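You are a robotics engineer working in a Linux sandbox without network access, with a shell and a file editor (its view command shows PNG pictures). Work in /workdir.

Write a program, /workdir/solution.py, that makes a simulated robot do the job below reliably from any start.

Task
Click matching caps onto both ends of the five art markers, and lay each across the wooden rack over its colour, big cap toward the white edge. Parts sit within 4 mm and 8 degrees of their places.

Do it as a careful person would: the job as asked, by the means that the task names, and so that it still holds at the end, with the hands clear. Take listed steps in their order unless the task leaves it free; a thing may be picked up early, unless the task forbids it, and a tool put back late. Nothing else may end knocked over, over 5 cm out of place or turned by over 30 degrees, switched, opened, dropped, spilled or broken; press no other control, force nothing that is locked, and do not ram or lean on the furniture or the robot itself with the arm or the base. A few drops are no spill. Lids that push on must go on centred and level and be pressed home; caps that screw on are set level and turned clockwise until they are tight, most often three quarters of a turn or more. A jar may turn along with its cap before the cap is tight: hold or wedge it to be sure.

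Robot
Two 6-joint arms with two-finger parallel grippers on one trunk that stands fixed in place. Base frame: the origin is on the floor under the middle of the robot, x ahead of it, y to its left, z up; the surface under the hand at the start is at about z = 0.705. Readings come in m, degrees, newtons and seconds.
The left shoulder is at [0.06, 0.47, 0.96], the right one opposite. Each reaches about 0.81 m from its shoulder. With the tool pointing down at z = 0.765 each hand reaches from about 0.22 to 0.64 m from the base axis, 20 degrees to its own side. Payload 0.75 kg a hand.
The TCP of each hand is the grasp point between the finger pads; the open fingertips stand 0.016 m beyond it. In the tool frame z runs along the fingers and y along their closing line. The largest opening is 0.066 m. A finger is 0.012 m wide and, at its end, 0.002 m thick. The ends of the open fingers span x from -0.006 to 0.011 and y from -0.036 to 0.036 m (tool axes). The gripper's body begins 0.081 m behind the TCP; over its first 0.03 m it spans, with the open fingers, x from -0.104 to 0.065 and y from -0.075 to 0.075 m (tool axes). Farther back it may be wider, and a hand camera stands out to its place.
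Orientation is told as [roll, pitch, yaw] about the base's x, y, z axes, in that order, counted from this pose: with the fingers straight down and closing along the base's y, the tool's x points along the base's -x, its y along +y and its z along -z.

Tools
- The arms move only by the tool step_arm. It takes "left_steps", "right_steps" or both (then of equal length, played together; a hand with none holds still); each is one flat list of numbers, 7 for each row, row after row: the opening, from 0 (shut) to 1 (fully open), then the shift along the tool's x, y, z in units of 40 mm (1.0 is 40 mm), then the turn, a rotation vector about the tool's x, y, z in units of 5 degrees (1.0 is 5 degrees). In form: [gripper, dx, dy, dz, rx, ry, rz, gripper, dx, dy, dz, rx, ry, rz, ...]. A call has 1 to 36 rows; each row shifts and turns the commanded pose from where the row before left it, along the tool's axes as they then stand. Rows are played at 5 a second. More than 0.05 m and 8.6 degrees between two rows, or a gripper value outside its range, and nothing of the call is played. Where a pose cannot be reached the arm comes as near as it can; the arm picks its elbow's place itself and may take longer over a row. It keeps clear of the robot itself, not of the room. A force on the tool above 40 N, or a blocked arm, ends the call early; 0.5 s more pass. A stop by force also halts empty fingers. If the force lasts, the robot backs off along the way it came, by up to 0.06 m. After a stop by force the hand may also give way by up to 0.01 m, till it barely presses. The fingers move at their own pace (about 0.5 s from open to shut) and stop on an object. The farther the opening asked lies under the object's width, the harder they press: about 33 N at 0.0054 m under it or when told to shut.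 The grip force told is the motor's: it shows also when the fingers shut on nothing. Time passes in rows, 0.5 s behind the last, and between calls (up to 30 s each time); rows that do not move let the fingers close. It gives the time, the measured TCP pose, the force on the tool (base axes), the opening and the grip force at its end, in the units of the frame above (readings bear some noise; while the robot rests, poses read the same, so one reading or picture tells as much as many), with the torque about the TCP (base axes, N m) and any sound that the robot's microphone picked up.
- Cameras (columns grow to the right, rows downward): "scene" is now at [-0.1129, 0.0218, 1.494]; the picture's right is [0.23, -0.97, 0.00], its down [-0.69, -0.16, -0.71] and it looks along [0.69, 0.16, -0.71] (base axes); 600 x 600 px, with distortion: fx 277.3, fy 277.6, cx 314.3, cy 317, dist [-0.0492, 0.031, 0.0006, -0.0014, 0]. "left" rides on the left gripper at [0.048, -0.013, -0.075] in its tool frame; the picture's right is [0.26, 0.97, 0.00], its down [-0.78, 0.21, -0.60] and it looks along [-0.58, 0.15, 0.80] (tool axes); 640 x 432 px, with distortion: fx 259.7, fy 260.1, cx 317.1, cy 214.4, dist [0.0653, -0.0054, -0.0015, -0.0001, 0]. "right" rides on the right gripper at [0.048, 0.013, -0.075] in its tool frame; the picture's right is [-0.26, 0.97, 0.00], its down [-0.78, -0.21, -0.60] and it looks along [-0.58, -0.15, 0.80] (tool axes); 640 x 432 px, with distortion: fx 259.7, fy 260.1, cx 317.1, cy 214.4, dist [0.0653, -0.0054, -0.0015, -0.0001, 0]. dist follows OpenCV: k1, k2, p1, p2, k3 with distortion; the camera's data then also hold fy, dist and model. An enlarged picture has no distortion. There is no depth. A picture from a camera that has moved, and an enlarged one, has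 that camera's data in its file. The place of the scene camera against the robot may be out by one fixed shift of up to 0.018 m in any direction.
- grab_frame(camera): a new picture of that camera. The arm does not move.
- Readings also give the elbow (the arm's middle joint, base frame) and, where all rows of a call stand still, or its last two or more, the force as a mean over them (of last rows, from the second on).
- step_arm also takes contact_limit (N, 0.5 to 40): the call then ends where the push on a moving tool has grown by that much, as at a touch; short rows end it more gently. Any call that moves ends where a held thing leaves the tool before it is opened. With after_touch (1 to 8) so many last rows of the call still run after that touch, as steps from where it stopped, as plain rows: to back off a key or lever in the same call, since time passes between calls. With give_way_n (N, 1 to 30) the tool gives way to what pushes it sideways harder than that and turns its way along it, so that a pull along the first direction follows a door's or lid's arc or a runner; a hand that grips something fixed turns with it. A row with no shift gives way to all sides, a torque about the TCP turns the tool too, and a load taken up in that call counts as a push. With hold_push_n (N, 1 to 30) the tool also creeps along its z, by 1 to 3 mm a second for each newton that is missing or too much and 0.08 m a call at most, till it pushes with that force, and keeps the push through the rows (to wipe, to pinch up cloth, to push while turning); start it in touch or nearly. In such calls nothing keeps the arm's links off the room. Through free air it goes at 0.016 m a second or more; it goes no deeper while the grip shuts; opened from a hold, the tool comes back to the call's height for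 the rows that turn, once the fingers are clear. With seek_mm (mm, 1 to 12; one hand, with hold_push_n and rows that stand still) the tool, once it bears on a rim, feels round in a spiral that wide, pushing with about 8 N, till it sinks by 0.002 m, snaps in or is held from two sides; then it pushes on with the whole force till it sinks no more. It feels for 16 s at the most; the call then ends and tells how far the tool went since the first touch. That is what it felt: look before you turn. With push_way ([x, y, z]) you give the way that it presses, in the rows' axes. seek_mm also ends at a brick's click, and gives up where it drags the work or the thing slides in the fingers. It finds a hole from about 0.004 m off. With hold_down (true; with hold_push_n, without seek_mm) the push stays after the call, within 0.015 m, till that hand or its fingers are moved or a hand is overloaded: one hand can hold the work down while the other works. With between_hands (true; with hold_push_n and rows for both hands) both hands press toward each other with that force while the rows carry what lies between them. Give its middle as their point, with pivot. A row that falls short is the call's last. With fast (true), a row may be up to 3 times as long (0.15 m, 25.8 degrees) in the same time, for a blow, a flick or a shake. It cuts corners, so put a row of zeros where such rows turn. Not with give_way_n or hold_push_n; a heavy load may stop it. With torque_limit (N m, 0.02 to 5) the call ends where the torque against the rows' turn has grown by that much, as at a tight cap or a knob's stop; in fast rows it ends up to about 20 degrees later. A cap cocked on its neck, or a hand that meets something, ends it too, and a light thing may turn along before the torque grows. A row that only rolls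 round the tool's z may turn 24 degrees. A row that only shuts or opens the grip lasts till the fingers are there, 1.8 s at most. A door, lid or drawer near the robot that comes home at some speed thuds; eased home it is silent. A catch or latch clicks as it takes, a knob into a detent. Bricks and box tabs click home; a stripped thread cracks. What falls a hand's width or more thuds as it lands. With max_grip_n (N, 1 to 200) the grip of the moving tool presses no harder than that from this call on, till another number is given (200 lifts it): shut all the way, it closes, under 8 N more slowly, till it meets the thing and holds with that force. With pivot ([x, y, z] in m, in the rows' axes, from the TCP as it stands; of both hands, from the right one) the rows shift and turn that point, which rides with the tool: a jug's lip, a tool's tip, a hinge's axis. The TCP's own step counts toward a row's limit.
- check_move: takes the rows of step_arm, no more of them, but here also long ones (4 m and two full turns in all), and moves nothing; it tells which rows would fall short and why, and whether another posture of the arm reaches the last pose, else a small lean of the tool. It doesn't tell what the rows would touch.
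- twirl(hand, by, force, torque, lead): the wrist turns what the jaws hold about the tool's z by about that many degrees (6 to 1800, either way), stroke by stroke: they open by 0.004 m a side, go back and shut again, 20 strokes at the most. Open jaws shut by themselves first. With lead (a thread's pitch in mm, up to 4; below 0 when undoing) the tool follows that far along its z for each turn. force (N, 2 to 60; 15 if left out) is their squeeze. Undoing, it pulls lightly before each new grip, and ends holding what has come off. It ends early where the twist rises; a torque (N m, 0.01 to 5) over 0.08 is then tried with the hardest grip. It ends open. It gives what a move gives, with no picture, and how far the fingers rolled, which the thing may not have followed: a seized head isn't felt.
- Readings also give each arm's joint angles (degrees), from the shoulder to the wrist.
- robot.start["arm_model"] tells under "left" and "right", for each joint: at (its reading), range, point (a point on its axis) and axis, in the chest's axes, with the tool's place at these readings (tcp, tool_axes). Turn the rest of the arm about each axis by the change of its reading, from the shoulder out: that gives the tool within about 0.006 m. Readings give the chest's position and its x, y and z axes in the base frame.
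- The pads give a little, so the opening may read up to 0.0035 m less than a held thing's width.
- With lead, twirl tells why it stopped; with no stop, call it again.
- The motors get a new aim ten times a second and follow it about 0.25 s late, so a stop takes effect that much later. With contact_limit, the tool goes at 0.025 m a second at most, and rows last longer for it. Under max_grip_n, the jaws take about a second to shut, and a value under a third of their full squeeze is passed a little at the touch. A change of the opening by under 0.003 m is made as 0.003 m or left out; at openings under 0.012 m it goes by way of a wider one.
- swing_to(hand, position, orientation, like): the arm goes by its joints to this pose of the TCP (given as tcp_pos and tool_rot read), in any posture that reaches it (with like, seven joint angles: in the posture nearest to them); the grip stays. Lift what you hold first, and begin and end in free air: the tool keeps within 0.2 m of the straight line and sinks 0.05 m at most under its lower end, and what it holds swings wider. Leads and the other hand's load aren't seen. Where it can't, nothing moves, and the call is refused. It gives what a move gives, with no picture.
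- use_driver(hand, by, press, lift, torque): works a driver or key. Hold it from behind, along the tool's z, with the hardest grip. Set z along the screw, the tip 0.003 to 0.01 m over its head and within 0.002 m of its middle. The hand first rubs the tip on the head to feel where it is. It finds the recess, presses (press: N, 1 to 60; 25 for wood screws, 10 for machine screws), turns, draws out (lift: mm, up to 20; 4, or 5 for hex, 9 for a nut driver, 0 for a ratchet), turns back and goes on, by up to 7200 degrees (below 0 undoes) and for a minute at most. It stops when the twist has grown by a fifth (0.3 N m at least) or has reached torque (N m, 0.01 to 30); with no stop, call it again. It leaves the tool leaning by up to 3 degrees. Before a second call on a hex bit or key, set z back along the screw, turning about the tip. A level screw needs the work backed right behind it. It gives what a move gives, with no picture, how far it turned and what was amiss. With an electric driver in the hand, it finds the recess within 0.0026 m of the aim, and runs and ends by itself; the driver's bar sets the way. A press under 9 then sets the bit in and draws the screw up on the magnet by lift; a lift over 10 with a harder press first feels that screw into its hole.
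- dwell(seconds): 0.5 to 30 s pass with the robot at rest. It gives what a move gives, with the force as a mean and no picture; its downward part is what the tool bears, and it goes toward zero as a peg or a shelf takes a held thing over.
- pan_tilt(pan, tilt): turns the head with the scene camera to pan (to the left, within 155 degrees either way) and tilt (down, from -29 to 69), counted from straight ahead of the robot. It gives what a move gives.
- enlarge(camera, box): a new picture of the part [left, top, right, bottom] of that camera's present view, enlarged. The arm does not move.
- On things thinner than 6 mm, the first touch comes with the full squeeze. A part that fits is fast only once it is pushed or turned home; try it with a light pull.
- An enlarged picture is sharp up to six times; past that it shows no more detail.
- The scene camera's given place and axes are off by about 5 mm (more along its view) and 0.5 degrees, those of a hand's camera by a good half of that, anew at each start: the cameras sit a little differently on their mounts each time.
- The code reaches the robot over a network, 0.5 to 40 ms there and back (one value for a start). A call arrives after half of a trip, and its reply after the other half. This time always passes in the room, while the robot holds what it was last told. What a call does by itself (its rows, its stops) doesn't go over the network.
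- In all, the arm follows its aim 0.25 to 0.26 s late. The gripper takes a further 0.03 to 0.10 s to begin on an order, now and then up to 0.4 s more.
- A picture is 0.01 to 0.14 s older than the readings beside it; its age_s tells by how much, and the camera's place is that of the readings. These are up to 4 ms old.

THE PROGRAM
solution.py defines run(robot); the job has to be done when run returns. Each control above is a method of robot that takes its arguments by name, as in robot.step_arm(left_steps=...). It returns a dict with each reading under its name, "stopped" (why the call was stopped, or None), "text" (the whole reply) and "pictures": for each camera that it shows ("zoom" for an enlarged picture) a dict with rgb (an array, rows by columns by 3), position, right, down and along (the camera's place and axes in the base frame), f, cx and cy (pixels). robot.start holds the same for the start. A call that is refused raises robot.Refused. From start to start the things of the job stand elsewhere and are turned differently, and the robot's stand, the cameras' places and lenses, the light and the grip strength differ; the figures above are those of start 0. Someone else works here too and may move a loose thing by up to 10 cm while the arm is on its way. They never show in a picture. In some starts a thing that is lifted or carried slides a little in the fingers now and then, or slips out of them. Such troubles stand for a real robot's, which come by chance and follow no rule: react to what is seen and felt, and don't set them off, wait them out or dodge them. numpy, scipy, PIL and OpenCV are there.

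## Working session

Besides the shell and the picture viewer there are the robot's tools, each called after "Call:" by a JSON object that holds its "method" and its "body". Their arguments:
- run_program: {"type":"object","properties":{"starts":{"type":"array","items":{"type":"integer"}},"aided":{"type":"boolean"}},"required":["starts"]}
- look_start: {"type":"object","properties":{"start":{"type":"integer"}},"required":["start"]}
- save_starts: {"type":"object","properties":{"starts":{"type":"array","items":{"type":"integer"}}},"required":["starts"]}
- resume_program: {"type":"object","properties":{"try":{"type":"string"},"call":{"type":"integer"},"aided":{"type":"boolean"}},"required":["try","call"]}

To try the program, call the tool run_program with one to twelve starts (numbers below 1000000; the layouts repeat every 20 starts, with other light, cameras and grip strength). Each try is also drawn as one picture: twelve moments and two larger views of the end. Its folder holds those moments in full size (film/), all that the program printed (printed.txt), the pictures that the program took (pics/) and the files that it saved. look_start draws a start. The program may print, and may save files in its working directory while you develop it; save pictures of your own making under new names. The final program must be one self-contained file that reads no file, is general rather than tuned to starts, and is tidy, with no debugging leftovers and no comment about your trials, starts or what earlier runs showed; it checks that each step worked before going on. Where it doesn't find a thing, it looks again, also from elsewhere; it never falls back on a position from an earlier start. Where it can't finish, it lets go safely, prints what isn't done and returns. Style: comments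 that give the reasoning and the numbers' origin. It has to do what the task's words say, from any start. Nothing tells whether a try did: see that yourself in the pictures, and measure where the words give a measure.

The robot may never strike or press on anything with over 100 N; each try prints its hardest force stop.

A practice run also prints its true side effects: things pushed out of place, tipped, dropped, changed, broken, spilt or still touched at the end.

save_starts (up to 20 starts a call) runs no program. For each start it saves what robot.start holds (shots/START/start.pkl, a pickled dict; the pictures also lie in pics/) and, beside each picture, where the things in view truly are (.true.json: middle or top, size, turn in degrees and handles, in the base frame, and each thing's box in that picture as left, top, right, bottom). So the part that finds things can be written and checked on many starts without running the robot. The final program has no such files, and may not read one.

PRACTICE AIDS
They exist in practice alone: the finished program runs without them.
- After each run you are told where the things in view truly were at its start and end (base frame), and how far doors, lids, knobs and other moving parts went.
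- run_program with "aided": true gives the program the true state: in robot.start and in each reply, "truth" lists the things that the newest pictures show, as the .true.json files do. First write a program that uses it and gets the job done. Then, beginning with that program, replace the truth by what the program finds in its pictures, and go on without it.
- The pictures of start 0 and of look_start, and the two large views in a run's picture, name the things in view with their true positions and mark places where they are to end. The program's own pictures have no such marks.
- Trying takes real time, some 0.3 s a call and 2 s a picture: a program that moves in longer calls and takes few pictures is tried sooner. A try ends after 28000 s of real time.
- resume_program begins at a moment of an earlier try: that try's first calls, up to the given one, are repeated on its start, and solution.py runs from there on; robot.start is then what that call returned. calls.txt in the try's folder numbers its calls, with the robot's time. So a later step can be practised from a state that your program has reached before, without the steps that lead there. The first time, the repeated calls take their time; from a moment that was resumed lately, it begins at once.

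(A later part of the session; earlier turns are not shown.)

View /workdir/runs/035_start105/film.png

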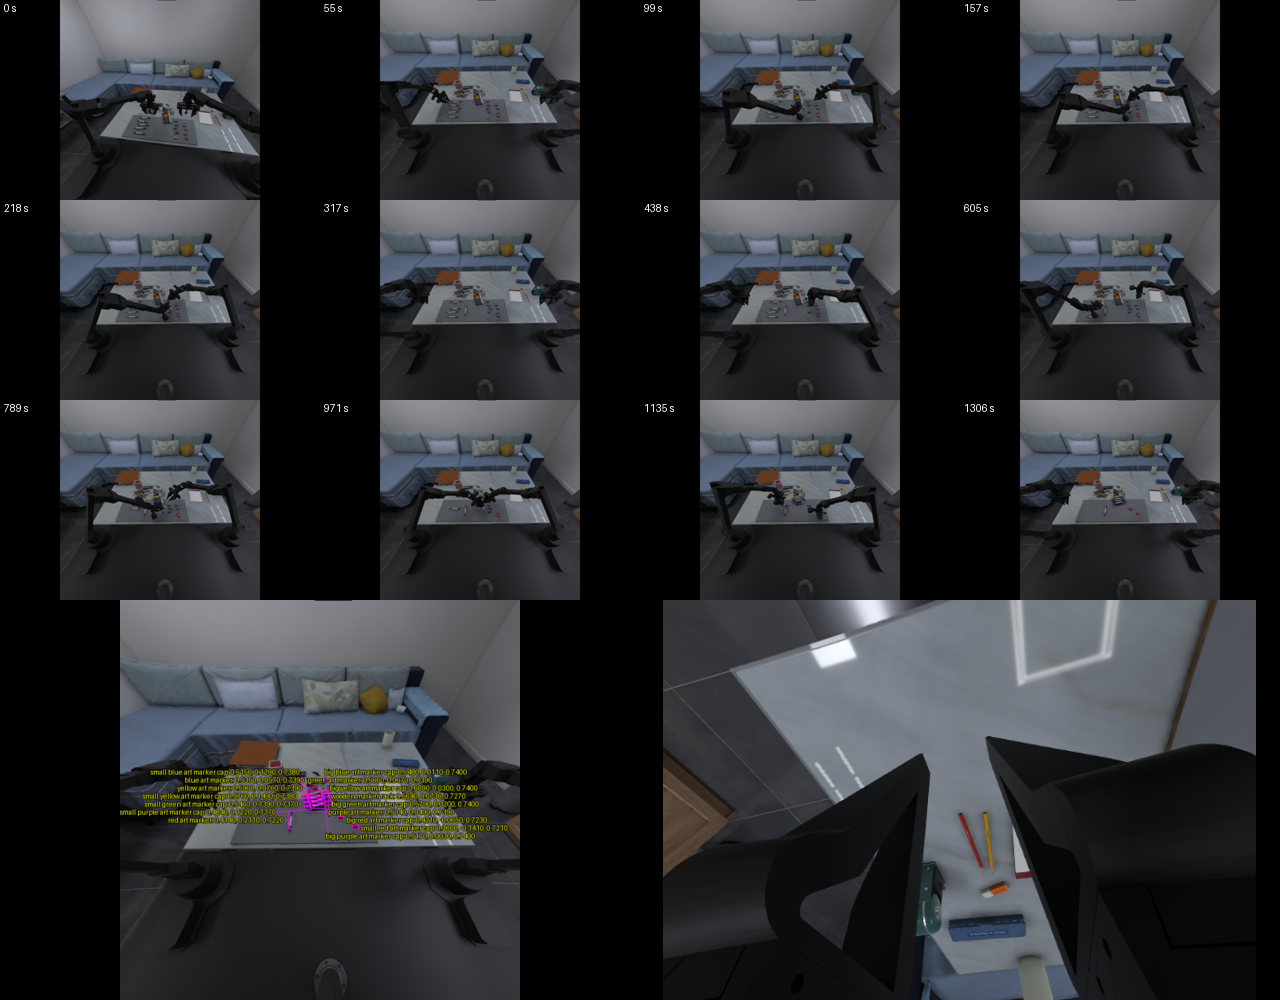

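```bash
cd /workdir && cat stub.py; cat dbg.py | head -120; cat mkres.py; ls runs/035_start105/ ; ls runs/035_start105/pics | wc -l; sed -n 1,5p runs/035_start105/calls.txt; cat lg.sh
```

```text
import sys; sys.path.insert(0,'/workdir')
from dbg import *
def run(robot):
    d=Dbg(); j=Job(robot)
    try:
        j.begin()
        ck=d.check
        def check(job):
            ck(job)
            if d.n>1500: raise Done
        d.check=check
        j.work(); print('todo',[str(m) for m in j.todo()],[(str(m),m.slack) for m in j.markers if m.slack])
    except Done: print('CAPPED')
    finally: d.save(j)
import sol, pickle, cv2, numpy as np, os, time
from sol import *
np.set_printoptions(precision=2,suppress=True,linewidth=250)
class Dbg:
    def __init__(s,draw=True):
        s.out=open('out.txt','w'); s.log=[]; s.n=0; s.npic=0; s.draw=draw; os.makedirs('fits',exist_ok=True); sol.trace=s; sol.print=lambda *a:(s.p('PRINT',*a),print(*a))
    def p(s,*a): print(f'[{s.n}]',*a,file=s.out,flush=True)
    def __call__(s,kind,*a):
        if kind=='call':
            j,c=a; s.n+=1; r=j.reply
            s.log.append(dict(n=s.n,kind='call',r={k:v for k,v in r.items() if k not in('pictures','truth')},aim={x.side:x.aim.copy() for x in j.arms},q={x.side:x.q.copy() for x in j.arms}))
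            if r['stopped']: s.p('STOPPED',r['stopped'],extra(r))
            for k in r:
                if k=='heard': s.p('SOUND',r[k])
        elif kind=='picture':
            j,cam,pic,r=a; s.n+=1
            s.log.append(dict(n=s.n,kind='pic',cam=cam,pic={k:v for k,v in pic.items() if k!='rgb'},truth=r.get('truth'),hand={x.side:x.hand() for x in j.arms},eye={x.side:x.eye for x in j.arms},grip={x.side:x.grip for x in j.arms}))
        elif kind=='settle': s.p('settle',a[0].side,a[1],a[2][:3]/MM,a[2][3:]/DEG)
        elif kind=='observe':
            f,part,shapes,owners=a; sd=np.sqrt(np.diag(f.cov)); o=[]
            for k,sl in part.items():
                n=sl.stop-sl.start; u=np.r_[[MM]*3,[DEG]*3][:n]
                if isinstance(k,Arm): o.append(f'{k.side} {f.x[sl]/u} ')
                if n==5: o.append(f'<{k}> {f.x[sl]/u} '+' '.join(f'{sh[0].camera[0]}{h}/{t}' for sh,w,h,t in zip(shapes,owners,f.hits,f.tried) if w is k))
            s.p('obs',*o,'hits',f.hits.sum(),f.tried.sum())
        elif kind=='checkpoint': s.check(a[0]); s.p('misfit',np.array([a[0].misfit(m) for m in a[0].markers]))
        elif kind=='locate':
            j,t,sh,at=a
            if at is None: s.p('locate',t,'NONE')
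            else:
                mv=None if t.pose is None else between(t.pose,at)/UNITS
                s.p('locate' if (mv is None or len(sh)>1 or abs(mv).max()>4 or not t.seen) else 'same',t,np.round(sh,2),t.seen,at[:3,3]/MM,'moved',mv)
        elif kind=='fit':
            if s.draw and len(a[0])>1 and len(a[3].x)!=6: s.drawn=1; draw(f'fits/{s.n:03d}',*a)
        else: s.p(kind,*a)
    def check(s,job):
        r=job.robot; job.robot=None; pickle.dump(job,open(f'ck{s.n}.pkl','wb')); job.robot=r; s.p('CHECKPOINT')
    def resume(s,robot,run,n):
        j=pickle.load(open(f'/workdir/runs/{run}/ck{n}.pkl','rb')); j.robot=robot; s.n=n; return j
    def save(s,job): pickle.dump(dict(log=s.log,arms=job.arms,lying=job.lying(),head=job.head),open('log.pkl','wb'))
def draw(name,shapes,Ts,found,fit=None,sc=1.5):
    views=list({id(x[0]):x[0] for x in shapes}.values())
    for k,v in enumerate(views):
        im=cv2.resize(v.raw[...,::-1],None,fx=sc,fy=sc,interpolation=cv2.INTER_CUBIC).copy()
        for (vv,ed,col),T,f in zip(shapes,Ts,found):
            if vv is not v: continue
            X=apply(T,ed(inv(T)[:3,3])[:,:3])
            for p in v.pixel(X[X[:,2]>0.02]):
                if np.abs(p).max()<5000: cv2.circle(im,tuple(np.round((p+.5)*sc-.5).astype(int)),1,(255,255,0),-1)
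            for p in f[1]: cv2.circle(im,tuple(np.round((p+.5)*sc-.5).astype(int)),1,(0,0,255) if col!='red' else (0,255,255),-1)
        cv2.imwrite(name+('' if k==0 else f'_{k}')+'.jpg',im,[1,90])
def true_things(truth):
    tr={t['name']:t for t in truth}; out=[]
    def ly(t,yaw,z): return pose(rot([0,0,yaw*DEG]),[*t['centre'][:2],z])
    for c in HUE:
        t=tr.get(f'{c} art marker')
        if t: out.append(Thing('marker',c,ly(t,t['yaw']-5+180,.7215)@shift(-0.0175)))
        for k in('big','small'):
            t=tr.get(f'{k} {c} art marker cap')
            if t: out.append(Thing(k,c,ly(t,t['yaw']+(180 if k=='small' else 0),MAT+(.008 if k=='big' else .007))))
    t=tr['wooden marker rack']; out.append(Thing('rack',None,ly(t,t['yaw'],.724)@shift(-.007)))
    return out

import json
def load_pic(f):
    p=json.load(open(f[:-4]+'.json')); p['rgb']=cv2.imread(f)[...,::-1].copy(); return p

def rel(j,kind=None):
    L,R=j.arms; kind=R.holds.kind; M=L.hand()@L.grip@turn(z=(kind=='small')*np.pi); C=R.hand()@R.grip@shift(HALF[kind]*MM)@turn(z=np.pi)
    p=apply(inv(M),C[:3,3]); a=M[:3,:3].T@C[:3,0]; B=R.hand()[:3,:3].T@M[:3,:3]
    return f'x {p[0]/MM:.1f} lat {(B@[0,p[1],p[2]])[1:]/MM} ang {(B@[0,a[1],a[2]])[1:]/DEG} gL {L.grip[:3,3]/MM} gR {R.grip[:3,3]/MM} pitch {L.grip[2,0]/DEG:.1f} {R.grip[2,0]/DEG:.1f}'
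def extra(r): return [l for l in r['text'].split('\n') if not l.startswith(('left','right','chest','head','clock'))]

import glob
class Replay:
    """Feeds the logged replies of a run up to call N, then goes on with the live robot (if any)."""
    def __init__(s,robot,run,n0,N):
        s.live,s.n,s.N=robot,n0,N
        s.log={e['n']:e for e in pickle.load(open(f'/workdir/runs/{run}/log.pkl','rb'))['log']}
        pn=[n for n,e in s.log.items() if e['kind']=='pic']
        F=[f for f in sorted(glob.glob(f'/workdir/runs/{run}/pics/*.png'),key=lambda f:int(f.split('/')[-1].split('_')[0])) if not f.split('/')[-1].startswith('000')]
        s.files=dict(zip(pn,F[len(F)-len(pn):])); s.Refused=robot.Refused if robot else KeyError
    def __getattr__(s,name):
        def f(**k):
            s.n+=1
            if s.n>s.N:
                if s.live is None: raise StopIteration
                return getattr(s.live,name)(**k)
            e=s.log[s.n]
            assert (e['kind']=='pic')==(name in('enlarge','grab_frame')),(s.n,name)
            if e['kind']=='call': return e['r']
            return {'pictures':{'x':{**e['pic'],'rgb':cv2.imread(s.files[s.n])[...,::-1].copy()}},'truth':e['truth']}
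        return f
def replay(d,robot,run,N):
    n0=max(n for n in (int(f.split('/ck')[-1][:-4]) for f in glob.glob(f'/workdir/runs/{run}/ck*.pkl')) if n<=N)
    return d.resume(Replay(robot,run,n0,N),run,n0)
class Done(Exception): pass
# mkres.py run N : solution.py that replays a run's log up to call N and goes on live
import sys
run,N=sys.argv[1],int(sys.argv[2]); cap=int(sys.argv[3]) if len(sys.argv)>3 else N+400
open('solution.py','w').write(f'''import sys; sys.path.insert(0,'/workdir')
from dbg import *
def run(robot):
    d=Dbg(); j=replay(d,robot,'{run}',{N}); ck=d.check; sv=Job.survey; first=[1]
    def survey(self):
        if first: first.pop()
        else: sv(self)
    Job.survey=survey
    def check(job):
        ck(job)
        if d.n>{cap}: raise Done
    d.check=check
    try:
        j.work(); print('todo',[str(m) for m in j.todo()],[(str(m),m.slack) for m in j.markers if m.slack])
    except Done: print('CAPPED')
    finally: d.save(j)
''')
calls.txt
film
film.png
pics
printed.txt
solution.py
422
1 1.8 s swing_to
2 3.9 s swing_to
3 5.0 s pan_tilt
4 5.1 s enlarge
5 5.1 s enlarge
#!/bin/bash
# lg.sh run from to [all]
f=runs/$1/out.txt; pat='\] (advance|obs|press|mouth|same|settle|watch|CHECK|fingers|meet|level)'; [ -n "$4" ] && pat="$4"
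awk -v a=${2:-0} -v b=${3:-99999} '{n=substr($1,2,length($1)-2)+0; if(n>=a&&n<=b)print}' $f | grep -v -E "$pat" | sed -e 's/  */ /g' -e 's/\[ /[/g' | cut -c1-${W:-200}
```

```bash
cd /workdir && sed 's/d.n>1500/d.n>330/' stub.py > solution.py; ls runs/035_start105/pics | head -150 | tr '\n' ' '
```

```text
000_left.json 000_left.png 000_right.json 000_right.png 000_scene.json 000_scene.png 005_zoom.json 005_zoom.png 006_zoom.json 006_zoom.png 007_zoom.json 007_zoom.png 008_zoom.json 008_zoom.png 009_zoom.json 009_zoom.png 010_zoom.json 010_zoom.png 015_right.json 015_right.png 020_right.json 020_right.png 028_left.json 028_left.png 033_left.json 033_left.png 042_left.json 042_left.png 050_right.json 050_right.png 059_right.json 059_right.png 067_left.json 067_left.png 068_right.json 068_right.png 069_zoom.json 069_zoom.png 072_left.json 072_left.png 073_right.json 073_right.png 074_zoom.json 074_zoom.png 081_left.json 081_left.png 082_right.json 082_right.png 083_zoom.json 083_zoom.png 102_left.json 102_left.png 103_right.json 103_right.png 104_zoom.json 104_zoom.png 111_left.json 111_left.png 112_right.json 112_right.png 113_zoom.json 113_zoom.png 129_left.json 129_left.png 130_right.json 130_right.png 131_zoom.json 131_zoom.png 140_left.json 140_left.png 141_right.json 141_right.png 142_zoom.json 142_zoom.png 156_left.json 156_left.png 157_right.json 157_right.png 158_zoom.json 158_zoom.png 169_left.json 169_left.png 170_right.json 170_right.png 171_zoom.json 171_zoom.png 204_left.json 204_left.png 225_right.json 225_right.png 240_zoom.json 240_zoom.png 241_zoom.json 241_zoom.png 242_zoom.json 242_zoom.png 245_right.json 245_right.png 251_left.json 251_left.png 256_left.json 256_left.png 262_left.json 262_left.png 268_right.json 268_right.png 274_right.json 274_right.png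 280_zoom.json 280_zoom.png 281_zoom.json 281_zoom.png 282_zoom.json 282_zoom.png 285_zoom.json 285_zoom.png 286_zoom.json 286_zoom.png 287_zoom.json 287_zoom.png 290_zoom.json 290_zoom.png 291_zoom.json 291_zoom.png 292_zoom.json 292_zoom.png 295_zoom.json 295_zoom.png 296_zoom.json 296_zoom.png 297_zoom.json 297_zoom.png 300_zoom.json 300_zoom.png 301_zoom.json 301_zoom.png 302_zoom.json 302_zoom.png 305_zoom.json 305_zoom.png 306_zoom.json 306_zoom.png 307_zoom.json 307_zoom.png 310_zoom.json 310_zoom.png 311_zoom.json 311_zoom.png 312_zoom.json 312_zoom.png 
```

Call:
{"method": "run_program", "body": {"starts": [105], "aided": true}}

```text
start 105: the program ran to its end; ended at 537 s after 338 calls; force stops 0; side effects: none; picture: runs/036_start105/film.png
truly, at the start (base frame, m): wooden marker rack middle [0.564, 0.073, 0.727], turned -74.0 degrees; red art marker middle [0.472, 0.345, 0.721], turned 92.0 degrees; yellow art marker middle [0.381, 0.34, 0.721], turned 101.0 degrees; green art marker middle [0.32, 0.325, 0.721], turned 93.0 degrees; blue art marker middle [0.529, 0.33, 0.721], turned 99.0 degrees; purple art marker middle [0.427, 0.32, 0.721], turned 97.0 degrees; big red art marker cap middle [0.42, -0.033, 0.722], turned 101.0 degrees; small red art marker cap middle [0.36, -0.141, 0.721], turned 105.0 degrees; big yellow art marker cap middle [0.314, -0.038, 0.722], turned 90.0 degrees; small yellow art marker cap middle [0.518, -0.145, 0.721], turned 82.0 degrees; big green art marker cap middle [0.522, -0.038, 0.722], turned 104.0 degrees; small green art marker cap middle [0.417, -0.15, 0.721], turned 86.0 degrees; big blue art marker cap middle [0.372, -0.053, 0.722], turned 110.0 degrees; small blue art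 marker cap middle [0.463, -0.135, 0.721], turned 100.0 degrees; big purple art marker cap middle [0.465, -0.048, 0.722], turned 86.0 degrees; small purple art marker cap middle [0.316, -0.147, 0.721], turned 90.0 degrees
truly, at the end (base frame, m): wooden marker rack middle [0.564, 0.073, 0.727], turned -74.0 degrees; red art marker middle [0.628, 0.082, 0.739], turned -74.0 degrees; yellow art marker middle [0.596, 0.076, 0.739], turned 5.0 degrees; green art marker middle [0.32, 0.325, 0.721], turned 96.0 degrees; blue art marker middle [0.529, 0.33, 0.721], turned 102.0 degrees; purple art marker middle [0.427, 0.32, 0.721], turned 100.0 degrees; big red art marker cap middle [0.641, 0.036, 0.74], turned 16.0 degrees; small red art marker cap middle [0.608, 0.155, 0.737], turned -164.0 degrees; big yellow art marker cap middle [0.609, 0.03, 0.74], turned 16.0 degrees; small yellow art marker cap middle [0.576, 0.148, 0.737], turned -164.0 degrees; big green art marker cap middle [0.522, -0.038, 0.722], turned 108.0 degrees; small green art marker cap middle [0.417, -0.15, 0.721], turned 87.0 degrees; big blue art marker cap middle [0.372, -0.053, 0.722], turned 114.0 degrees; small blue art marker cap middle [0.463, -0.135, 0.721], turned 101.0 degrees; big purple art marker cap middle [0.465, -0.048, 0.722], turned 90.0 degrees; small purple art marker cap middle [0.316, -0.147, 0.721], turned 91.0 degrees
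the yellow marker is not where it was: looking again
CAPPED
```

```bash
cd /workdir && cat pc.py; cat runs/035_start105/pics/081_left.json; sed -n 55,290p runs/035_start105/calls.txt | awk '{printf "%s:%s:%s ", $1,$2,substr($4,1,4)}'; echo; bash lg.sh 036_start105 0 130 '\] (same|CHECK|fingers|level)' | cut -c1-190
```

```text
# pc.py run out cols scale n... : montage of the pictures taken at these calls
import sys,pickle,glob,cv2,numpy as np
run,out,cols,sc=sys.argv[1],sys.argv[2],int(sys.argv[3]),float(sys.argv[4])
calls=[l.split() for l in open(f'runs/{run}/calls.txt')]
pn=[int(c[0]) for c in calls if c[3] in('enlarge','grab_frame')]
F=sorted(glob.glob(f'runs/{run}/pics/*.png'),key=lambda f:int(f.split('/')[-1].split('_')[0]))
F=[f for f in F if not f.split('/')[-1].startswith('000')]
def files():
    return dict(zip(pn,F[len(F)-len(pn):]))
if __name__=='__main__':
    M=files(); ims=[]
    for a in sys.argv[5:]:
        n=max(k for k in M if k<=int(a.rstrip('f')))
        im=cv2.imread(f'runs/{run}/fits/{n:03d}.jpg') if a.endswith('f') else cv2.imread(M[n])
        s=sc*432/im.shape[0]; im=cv2.resize(im,None,fx=s,fy=s,interpolation=cv2.INTER_AREA if s<1 else cv2.INTER_CUBIC); cv2.putText(im,str(n),(4,16),0,.55,(0,255,255),2); ims.append(im)
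    w=max(i.shape[1] for i in ims); h=max(i.shape[0] for i in ims); R=-(-len(ims)//cols); o=np.zeros((R*h,cols*w,3),np.uint8)
    for k,i in enumerate(ims): o[k//cols*h:k//cols*h+i.shape[0],k%cols*w:k%cols*w+i.shape[1]]=i
    cv2.imwrite(out,o); print(len(F),len(pn))
{"position": [0.378, 0.047, 0.8502], "right": [0.3176, -0.5029, 0.8039], "down": [-0.9474, -0.1334, 0.2909], "along": [-0.039, -0.8539, -0.5188], "f": 259.7, "cx": 317.1, "cy": 214.4, "fy": 260.1, "dist": [0.0653, -0.0054, -0.0015, -0.0001, 0], "model": "radial", "age_s": 0.074}55:105.7:grab 56:105.8:enla 57:108.2:step 58:109.6:step 59:109.6:grab 60:109.7:grab 61:109.8:enla 62:111.8:step 63:113.1:step 64:114.2:step 65:115.4:step 66:116.5:step 67:116.6:grab 68:116.7:grab 69:116.8:enla 70:118.0:step 71:119.2:step 72:120.3:step 73:121.7:step 74:123.1:step 75:124.2:step 76:125.6:step 77:126.9:step 78:128.3:step 79:129.4:step 80:130.8:step 81:131.9:step 82:133.1:step 83:134.4:step 84:135.6:step 85:135.6:grab 86:135.7:grab 87:135.8:enla 88:137.7:step 89:138.8:step 90:140.0:step 91:141.1:step 92:142.3:step 93:142.3:grab 94:142.4:grab 95:142.5:enla 96:144.0:step 97:145.2:step 98:146.3:step 99:147.5:step 100:148.6:step 101:149.8:step 102:150.9:step 103:152.1:step 104:153.2:step 105:154.4:step 106:155.7:step 107:156.9:step 108:158.0:step 109:158.1:grab 110:158.2:grab 111:158.2:enla 112:160.3:step 113:161.4:step 114:162.6:step 115:163.8:step 116:164.9:step 117:166.2:step 118:167.3:step 119:167.3:grab 120:167.4:grab 121:167.5:enla 122:168.8:step 123:170.0:step 124:171.3:step 125:172.5:step 126:173.6:step 127:174.8:step 128:176.1:step 129:177.3:step 130:178.6:step 131:179.9:step 132:181.2:step 133:182.4:step 134:182.4:grab 135:182.5:grab 136:182.6:enla 137:184.4:step 138:185.6:step 139:186.8:step 140:187.9:step 141:189.1:step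 142:190.2:step 143:191.4:step 144:192.5:step 145:193.7:step 146:193.7:grab 147:193.8:grab 148:193.9:enla 149:195.6:step 150:196.8:step 151:197.9:step 152:199.2:step 153:200.3:step 154:201.5:step 155:202.6:step 156:204.0:step 157:205.1:step 158:206.5:step 159:207.9:step 160:209.1:step 161:210.4:step 162:211.8:step 163:212.9:step 164:214.3:step 165:215.4:step 166:216.8:step 167:217.9:step 168:222.5:step 169:223.3:swin 170:224.0:swin 171:224.8:swin 172:225.5:swin 173:234.7:step 174:235.7:step 175:236.4:swin 176:238.2:step 177:238.2:grab 178:240.1:step 179:241.2:step 180:242.4:step 181:243.5:step 182:244.9:step 183:246.2:step 184:247.6:step 185:248.9:step 186:250.9:step 187:251.8:step 188:259.6:step 189:260.5:step 190:261.3:swin 191:271.2:step 192:273.2:step 193:273.9:swin 194:275.3:step 195:275.3:grab 196:277.0:step 197:278.3:step 198:279.5:step 199:280.8:step 200:282.2:step 201:283.5:step 202:284.9:step 203:286.2:step 204:294.0:step 205:296.5:step 206:297.3:swin 207:298.0:swin 208:298.8:swin 209:298.8:enla 210:298.9:enla 211:298.9:enla 212:308.0:step 213:308.7:swin 214:308.8:grab 215:316.7:step 216:317.4:swin 217:325.0:step 218:325.7:swin 219:325.8:grab 220:332.9:step 221:333.7:swin 222:335.6:step 223:335.6:grab 224:337.3:step 225:338.5:step 226:339.8:step 227:341.4:step 228:343.9:step 229:344.0:grab 230:352.2:step 231:354.8:step 232:355.5:swin 233:356.9:step 234:356.9:grab 235:358.5:step 236:359.9:step 237:361.2:step 238:362.8:step 239:364.5:step 240:364.5:grab 241:368.9:step 242:369.7:swin 243:370.4:swin 244:371.2:swin 245:371.3:enla 246:371.3:enla 247:371.4:enla 248:373.4:swin 249:374.2:swin 250:374.2:enla 251:374.3:enla 252:374.3:enla 253:376.5:swin 254:377.2:swin 255:377.3:enla 256:377.3:enla 257:377.4:enla 258:379.4:swin 259:380.2:swin 260:380.2:enla 261:380.3:enla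 262:380.3:enla 263:382.4:swin 264:383.2:swin 265:383.2:enla 266:383.3:enla 267:383.3:enla 268:385.3:swin 269:386.1:swin 270:386.1:enla 271:386.1:enla 272:386.2:enla 273:388.2:swin 274:388.9:swin 275:388.9:enla 276:389.0:enla 277:389.1:enla 278:391.0:swin 279:391.7:swin 280:391.8:enla 281:391.8:enla 282:391.9:enla 283:393.8:swin 284:394.6:swin 285:394.6:enla 286:394.7:enla 287:394.7:enla 288:396.7:swin 289:397.4:swin 290:397.4:enla 
[6] stances 0.82 0.6
[6] locate rack [0.82] True [548.97 87.91 724.01] moved None
[6] locate red marker [0.37 0.58] True [454.15 369.15 721.5 ] moved None
[6] locate yellow marker [0.4 0.63] True [360.82 363.52 721.5 ] moved None
[6] locate green marker [0.39 0.6 ] True [301.31 347.62 721.5 ] moved None
[6] locate blue marker [0.4 0.61] True [510.05 354.85 721.5 ] moved None
[6] locate purple marker [0.4 0.6] True [408.21 343.61 721.5 ] moved None
[6] locate big red cap [0.75 0.35 0.39 0.23] True [407.59 -27.97 721.93] moved None
[6] locate small red cap [0.7 0.26 0.42 0.4 ] True [349.29 -138.4 720.7 ] moved None
[6] locate big yellow cap [0.74 0.44 0.08] True [301.34 -34.29 721.93] moved None
[6] locate small yellow cap [0.76 0.25] True [508.39 -140.5 720.7 ] moved None
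[6] locate big green cap [0.24 0.73] True [511.23 -31.62 721.93] moved None
[6] locate small green cap [0.27 0.76 -0.03] True [406.7 -147.14 720.7 ] moved None
[6] locate big blue cap [0.68 0.18 0.41] True [360.17 -48.24 721.93] moved None
[6] locate small blue cap [0.79 0.24] True [453.27 -131.53 720.7 ] moved None
[6] locate big purple cap [0.15 0.75 0.43] True [453.43 -42.1 721.93] moved None
[6] locate small purple cap [0.27 0.78] True [304.69 -145.47 720.7 ] moved None
[9] stances 0.84 0.62
[9] locate red marker [0.65 0.39 0.6 ] True [447.91 372.05 721.5 ] moved [-0.16 0.06 -0. 0. -0. 0.03]
[9] locate yellow marker [0.65 0.39 0.6 ] True [355.27 366.63 721.51] moved [-0.13 0.08 0. -0. 0.01 0.03]
[9] locate green marker [0.66 0.39 0.61] True [296.08 350.77 721.5 ] moved [-0.02 0.04 -0. 0. -0. 0.02]
[9] locate blue marker [0.68 0.4 0.62] True [503.31 357.52 721.49] moved [-0.03 0.1 -0. -0. -0.01 -0.03]
[9] locate purple marker [0.64 0.4 0.59] True [402.26 346.57 721.5 ] moved [-0.07 0.1 -0. -0. -0. -0.02]
[9] locate big blue cap [0.7 0.65 0.19 0.18] True [353.02 -43.4 721.93] moved [-0.04 -0.02 0. -0. -0. -0.01]
[9] misfit [inf inf inf inf inf]
[13] obs right [-10.71 22. 9.45 2.12 2.1 -0.93] hits 662 723
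[13] sight big red cap 1.0 [0.11 0.21 -0. 0. 0. -0.77]
[13] mouth big red cap False 1.17
[13] mouth big purple cap False 1.15
[17] obs right [2.04 0.44 -5.3 -1.46 -2.06 1.66] hits 296 315
[17] sight small red cap 1.0 [-0.11 0.27 0. 0. -0. 0.01]
[17] mouth small red cap True 1.3
[17] mouth small green cap True 1.03
[17] mouth small blue cap True 1.13
[17] mouth small purple cap True 1.58
[24] obs left [-9.48 18.58 -1.9 1.98 -4.36 2.58] hits 485 579
[24] sight red marker 0.87 [-0.26 0.39 -0.01 -0. -0.02 -0.19]
[24] plan red marker left 3.0 tilt 30 way -1 roll 0
[29] obs left [8.32 -4.16 -1.95 -1.34 0.24 0.7 ] hits 359 568
[29] sight red marker 0.65 [-0.23 -0.15 0.01 -0. -0.03 -0.01]
[31] settle left 1 [0.39 0.69 -0.72] [-0.06 0.09 0.12]
[35] obs left [0.02 0.04 -0.43 0.02 0.02 -0.01] <red marker> [-0.41 0.03 -0.59 -0.04 -0.26] l75/145 hits 431 612
[37] plan big red cap right 0.1 tilt 5 way 1 roll 0
[42] obs right [-0.19 -1.03 2.93 -0.57 -0.94 0.08] hits 356 453
[42] sight big red cap 0.95 [0.18 0.23 0. -0. -0. -0.15]
[44] settle right 1 [-0.89 -0.29 -0.11] [0.18 -0.25 0.08]
[48] obs right [0.55 -0.46 -0.25 -0.01 -0.1 0.06] <big red cap> [1.22 -0.01 -0.01 1.68 0.05] r55/66 hits 372 496
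[53] settle left 0 [-0.85 -0.68 0.99] [0.19 -0.31 -0.34]
[53] settle right 0 [1.34 -2.16 0.12] [0.07 0.17 0.12]
[56] obs left [1.73 -5.97 2.81 -0.03 0.08 -0.74] right [0.72 0.17 0.66 -0. 0.96 0.24] <red marker> [-0.11 -0.07 1.08 0.11 0.34] l55/140 r13/14 s132/188 <big red cap> [-0.07 0.15 0.22 -3.52 0
[56] stage [51.01 7.51 2.95] [-2.91 -1. ]
[56] obs left [-0. -0.5 -0.11 -0.02 -0.03 -0.02] right [0.32 0.35 -0.26 -0. 0. 0. ] <red marker> [0.15 -0. -0.47 0.11 -0.1 ] l56/141 r13/14 s136/188 <big red cap> [0.08 0.01 -0.15 -0.28 0.07
[56] watch [51.06 7.45 3.03] [-3.29 -1.01]
[57] advance 45 [45.77 1.32 -0.01] [-0.36 0.12]
[58] advance 37 [35.75 0.57 0.63] [0.53 0.25]
[61] obs left [0.33 0.45 -0.13 0.17 0.17 0.02] right [-0.29 -0.12 0.42 0.09 -0.01 -0.06] <red marker> [-0.48 0.14 0.17 -0.15 -0.28] l64/141 r25/34 s123/188 <big red cap> [-0.24 0.06 0.52 1.3
[61] stage [36.06 0.4 0.46] [1.67 0.69]
[61] obs left [-0.31 -0.02 0.19 0.02 0.02 0.02] right [-0.03 0.31 1.03 -0. -0. 0.02] <red marker> [0.32 -0.08 -0.35 -0.2 0.17] l62/139 r31/34 s125/188 <big red cap> [0.33 0.02 -1.12 0.69 -0.
[61] watch [35.87 0.4 0.37] [2.53 0.54]
[62] advance 34 [34.86 2.17 1.07] [-0.06 0.39]
[63] advance 34 [35.71 0.87 0.57] [-0.06 0.12]
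[64] advance 31.0 [31.38 -0.92 0.77] [-0.44 0.07]
[65] advance 28.0 [27.1 -0.62 -1.26] [0.13 -0.31]
[66] advance 25.0 [26.1 0.38 0.32] [-0. 0.1]
[69] obs left [-0.39 -0.16 0.15 0.01 -0.04 0.02] right [0.56 0.37 -0.1 -0. 0. 0.01] <red marker> [0.05 -0.03 -0.17 0.03 0.03] l65/141 r47/56 s121/188 <big red cap> [0.11 -0.02 -0.14 -0.3 0.1
[69] watch [25.15 0.41 0.51] [-0.25 -0.07]
[70] advance 24.0 [24.11 0.49 -0.34] [0.18 -0.17]
[71] advance 20.75 [19.87 -0.09 -0.04] [-0.09 -0.15]
[72] advance 17.5 [18.33 -1.07 0.33] [-0.11 0.05]
[73] advance 14.25 [15.88 -1.34 0.58] [0.06 0.06]
[74] advance 11.0 [12.29 -0.7 0.23] [-0.12 0.12]
[77] obs left [0.2 -0.18 -0.32 -0.02 -0.04 -0.03] right [0.2 0.18 1.38 0. -0.01 -0. ] <red marker> [0.04 -0.01 -0.08 0.03 0.01] l64/141 r55/81 s101/188 <big red cap> [1.35 0.08 -1.32 -0.73 -
[77] watch [11.13 -0.39 0.2 ] [-0.89 0.25]
[78] press 3.0 [4.99 0.78 0.08] [-1.21 -0.15] [-2.9, 0.4, -1.3] [-4.2, -4.5, -0.3]
[79] press 6.0 [-0.78 1.08 0.04] [-1.29 -0.16] [-4.3, 1.8, -1.1] [6.0, 2.1, -0.7]
[80] press 9.0 [-0.9 1.02 -0.13] [-1.6 -0.19] [-5.4, 0.0, 0.0] [8.5, 2.7, -0.5]
[81] press 12.0 [-1. 1.11 -0.4 ] [-1.42 -0.4 ] [-11.8, 1.6, -2.2] [13.0, 2.5, -0.7]
[82] press 15.0 [-1.2 1.17 -0.27] [-1.35 -0.24] [-14.9, 5.1, -2.6] [18.0, 3.9, -0.5]
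[83] press 16.5 [-1.38 1.2 -0.24] [-1.33 -0.15] [-19.0, 6.1, -2.8] [24.9, 6.4, -1.0]
[84] SOUND snap
[84] press 18.0 [-2.16 0.87 -0.32] [-1.52 -0.16] [-22.1, 8.5, -2.0] [23.9, 5.4, -0.5]
[85] clicked big red cap 1 -2.2
[92] plan small red cap right 2.3 tilt 0 way 1 roll 0
[96] obs right [0.51 1.39 1.3 0.28 0.12 0.16] hits 297 522
[96] sight small red cap 1.0 [-0.02 0.14 0.01 0. -0. 0.09]
[100] settle right 3 [-0.5 -0.63 0.21] [-0.25 0.15 -0.06]
[104] obs right [0.08 0.23 -0.25 -0.12 0.08 -0.15] <small red cap> [0.82 0.02 -0.47 1.33 0.39] r41/53 hits 394 535
[111] settle left 1 [-0.49 -0.27 -0.31] [0.07 0.09 0.08]
[111] settle right 0 [2.11 -2.46 0.77] [0.28 0.11 0.35]
[112] advance 40 [40.01 1.77 -1.57] [-0. -0.02]
[113] advance 32 [33.77 -0.86 0.54] [-0.06 -0.02]
[116] obs left [-2.29 1.16 1.39 -0.16 -0.84 -0.25] right [0.31 1.09 0.93 0.23 0.1 0.44] <red marker> [0.06 0.01 -0.09 0.5 -0.08] l54/116 r26/29 s140/198 <small red cap> [-0.17 0.14 0.09 -0.2
[116] stage [36.36 0.8 2.35] [-0.52 -0.07]
[116] obs left [-1.22 1.11 -0.31 -0.08 -0.17 -0.13] right [0.66 0.67 -0. 0.01 0. 0.01] <red marker> [0.02 0.02 -0.04 0.02 -0.04] l54/117 r26/29 s140/198 <small red cap> [0.18 0.08 -0.55 1.23
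[116] watch [36.4 0.79 2.35] [0.53 0.08]
[117] advance 29 [28.08 0.22 -1.47] [-0.09 -0.02]
[118] advance 29 [28.82 -0.3 -0.72] [-0.11 -0.03]
[119] advance 26.0 [26.7 0.57 1.62] [-0.08 0.18]
[120] advance 23.0 [23.98 0.11 0.29] [0. 0.2]
[121] advance 20.0 [20.64 -0.25 -1.27] [0.2 -0.15]
[124] obs left [-0.14 0.77 -0.23 -0.04 -0.14 -0.06] right [-0.13 0.36 -0.42 0. 0.01 -0.02] <red marker> [0.05 0.02 0.12 0.11 -0.05] l55/111 r53/60 s129/198 <small red cap> [0.23 0.02 -0.65 -
[124] watch [20.53 -0.48 -0.99] [-0.62 -0.32]
[125] advance 19.0 [18.83 0.25 0.21] [-0.26 -0.21]
[126] advance 16.25 [15.53 0.48 0.69] [0.13 -0.01]
[127] advance 13.5 [13.61 -0.32 0.18] [0.12 -0.09]
[128] advance 10.75 [11.12 -0.36 -0.03] [0.06 -0.03]
[129] advance 8.0 [9.17 -0.26 0.38] [-0.11 0.38]
```

```bash
cd /workdir && python3 pc.py 035_start105 m.png 3 0.8 54 55 56 59 60 61 67 68 69 85 86 87 93 94 95 && python3 pc.py 035_start105 m2.png 3 0.8 109 110 111 119 120 121 134 135 136 146 147 148 177 195 234
```

```text
208 208
208 208
```

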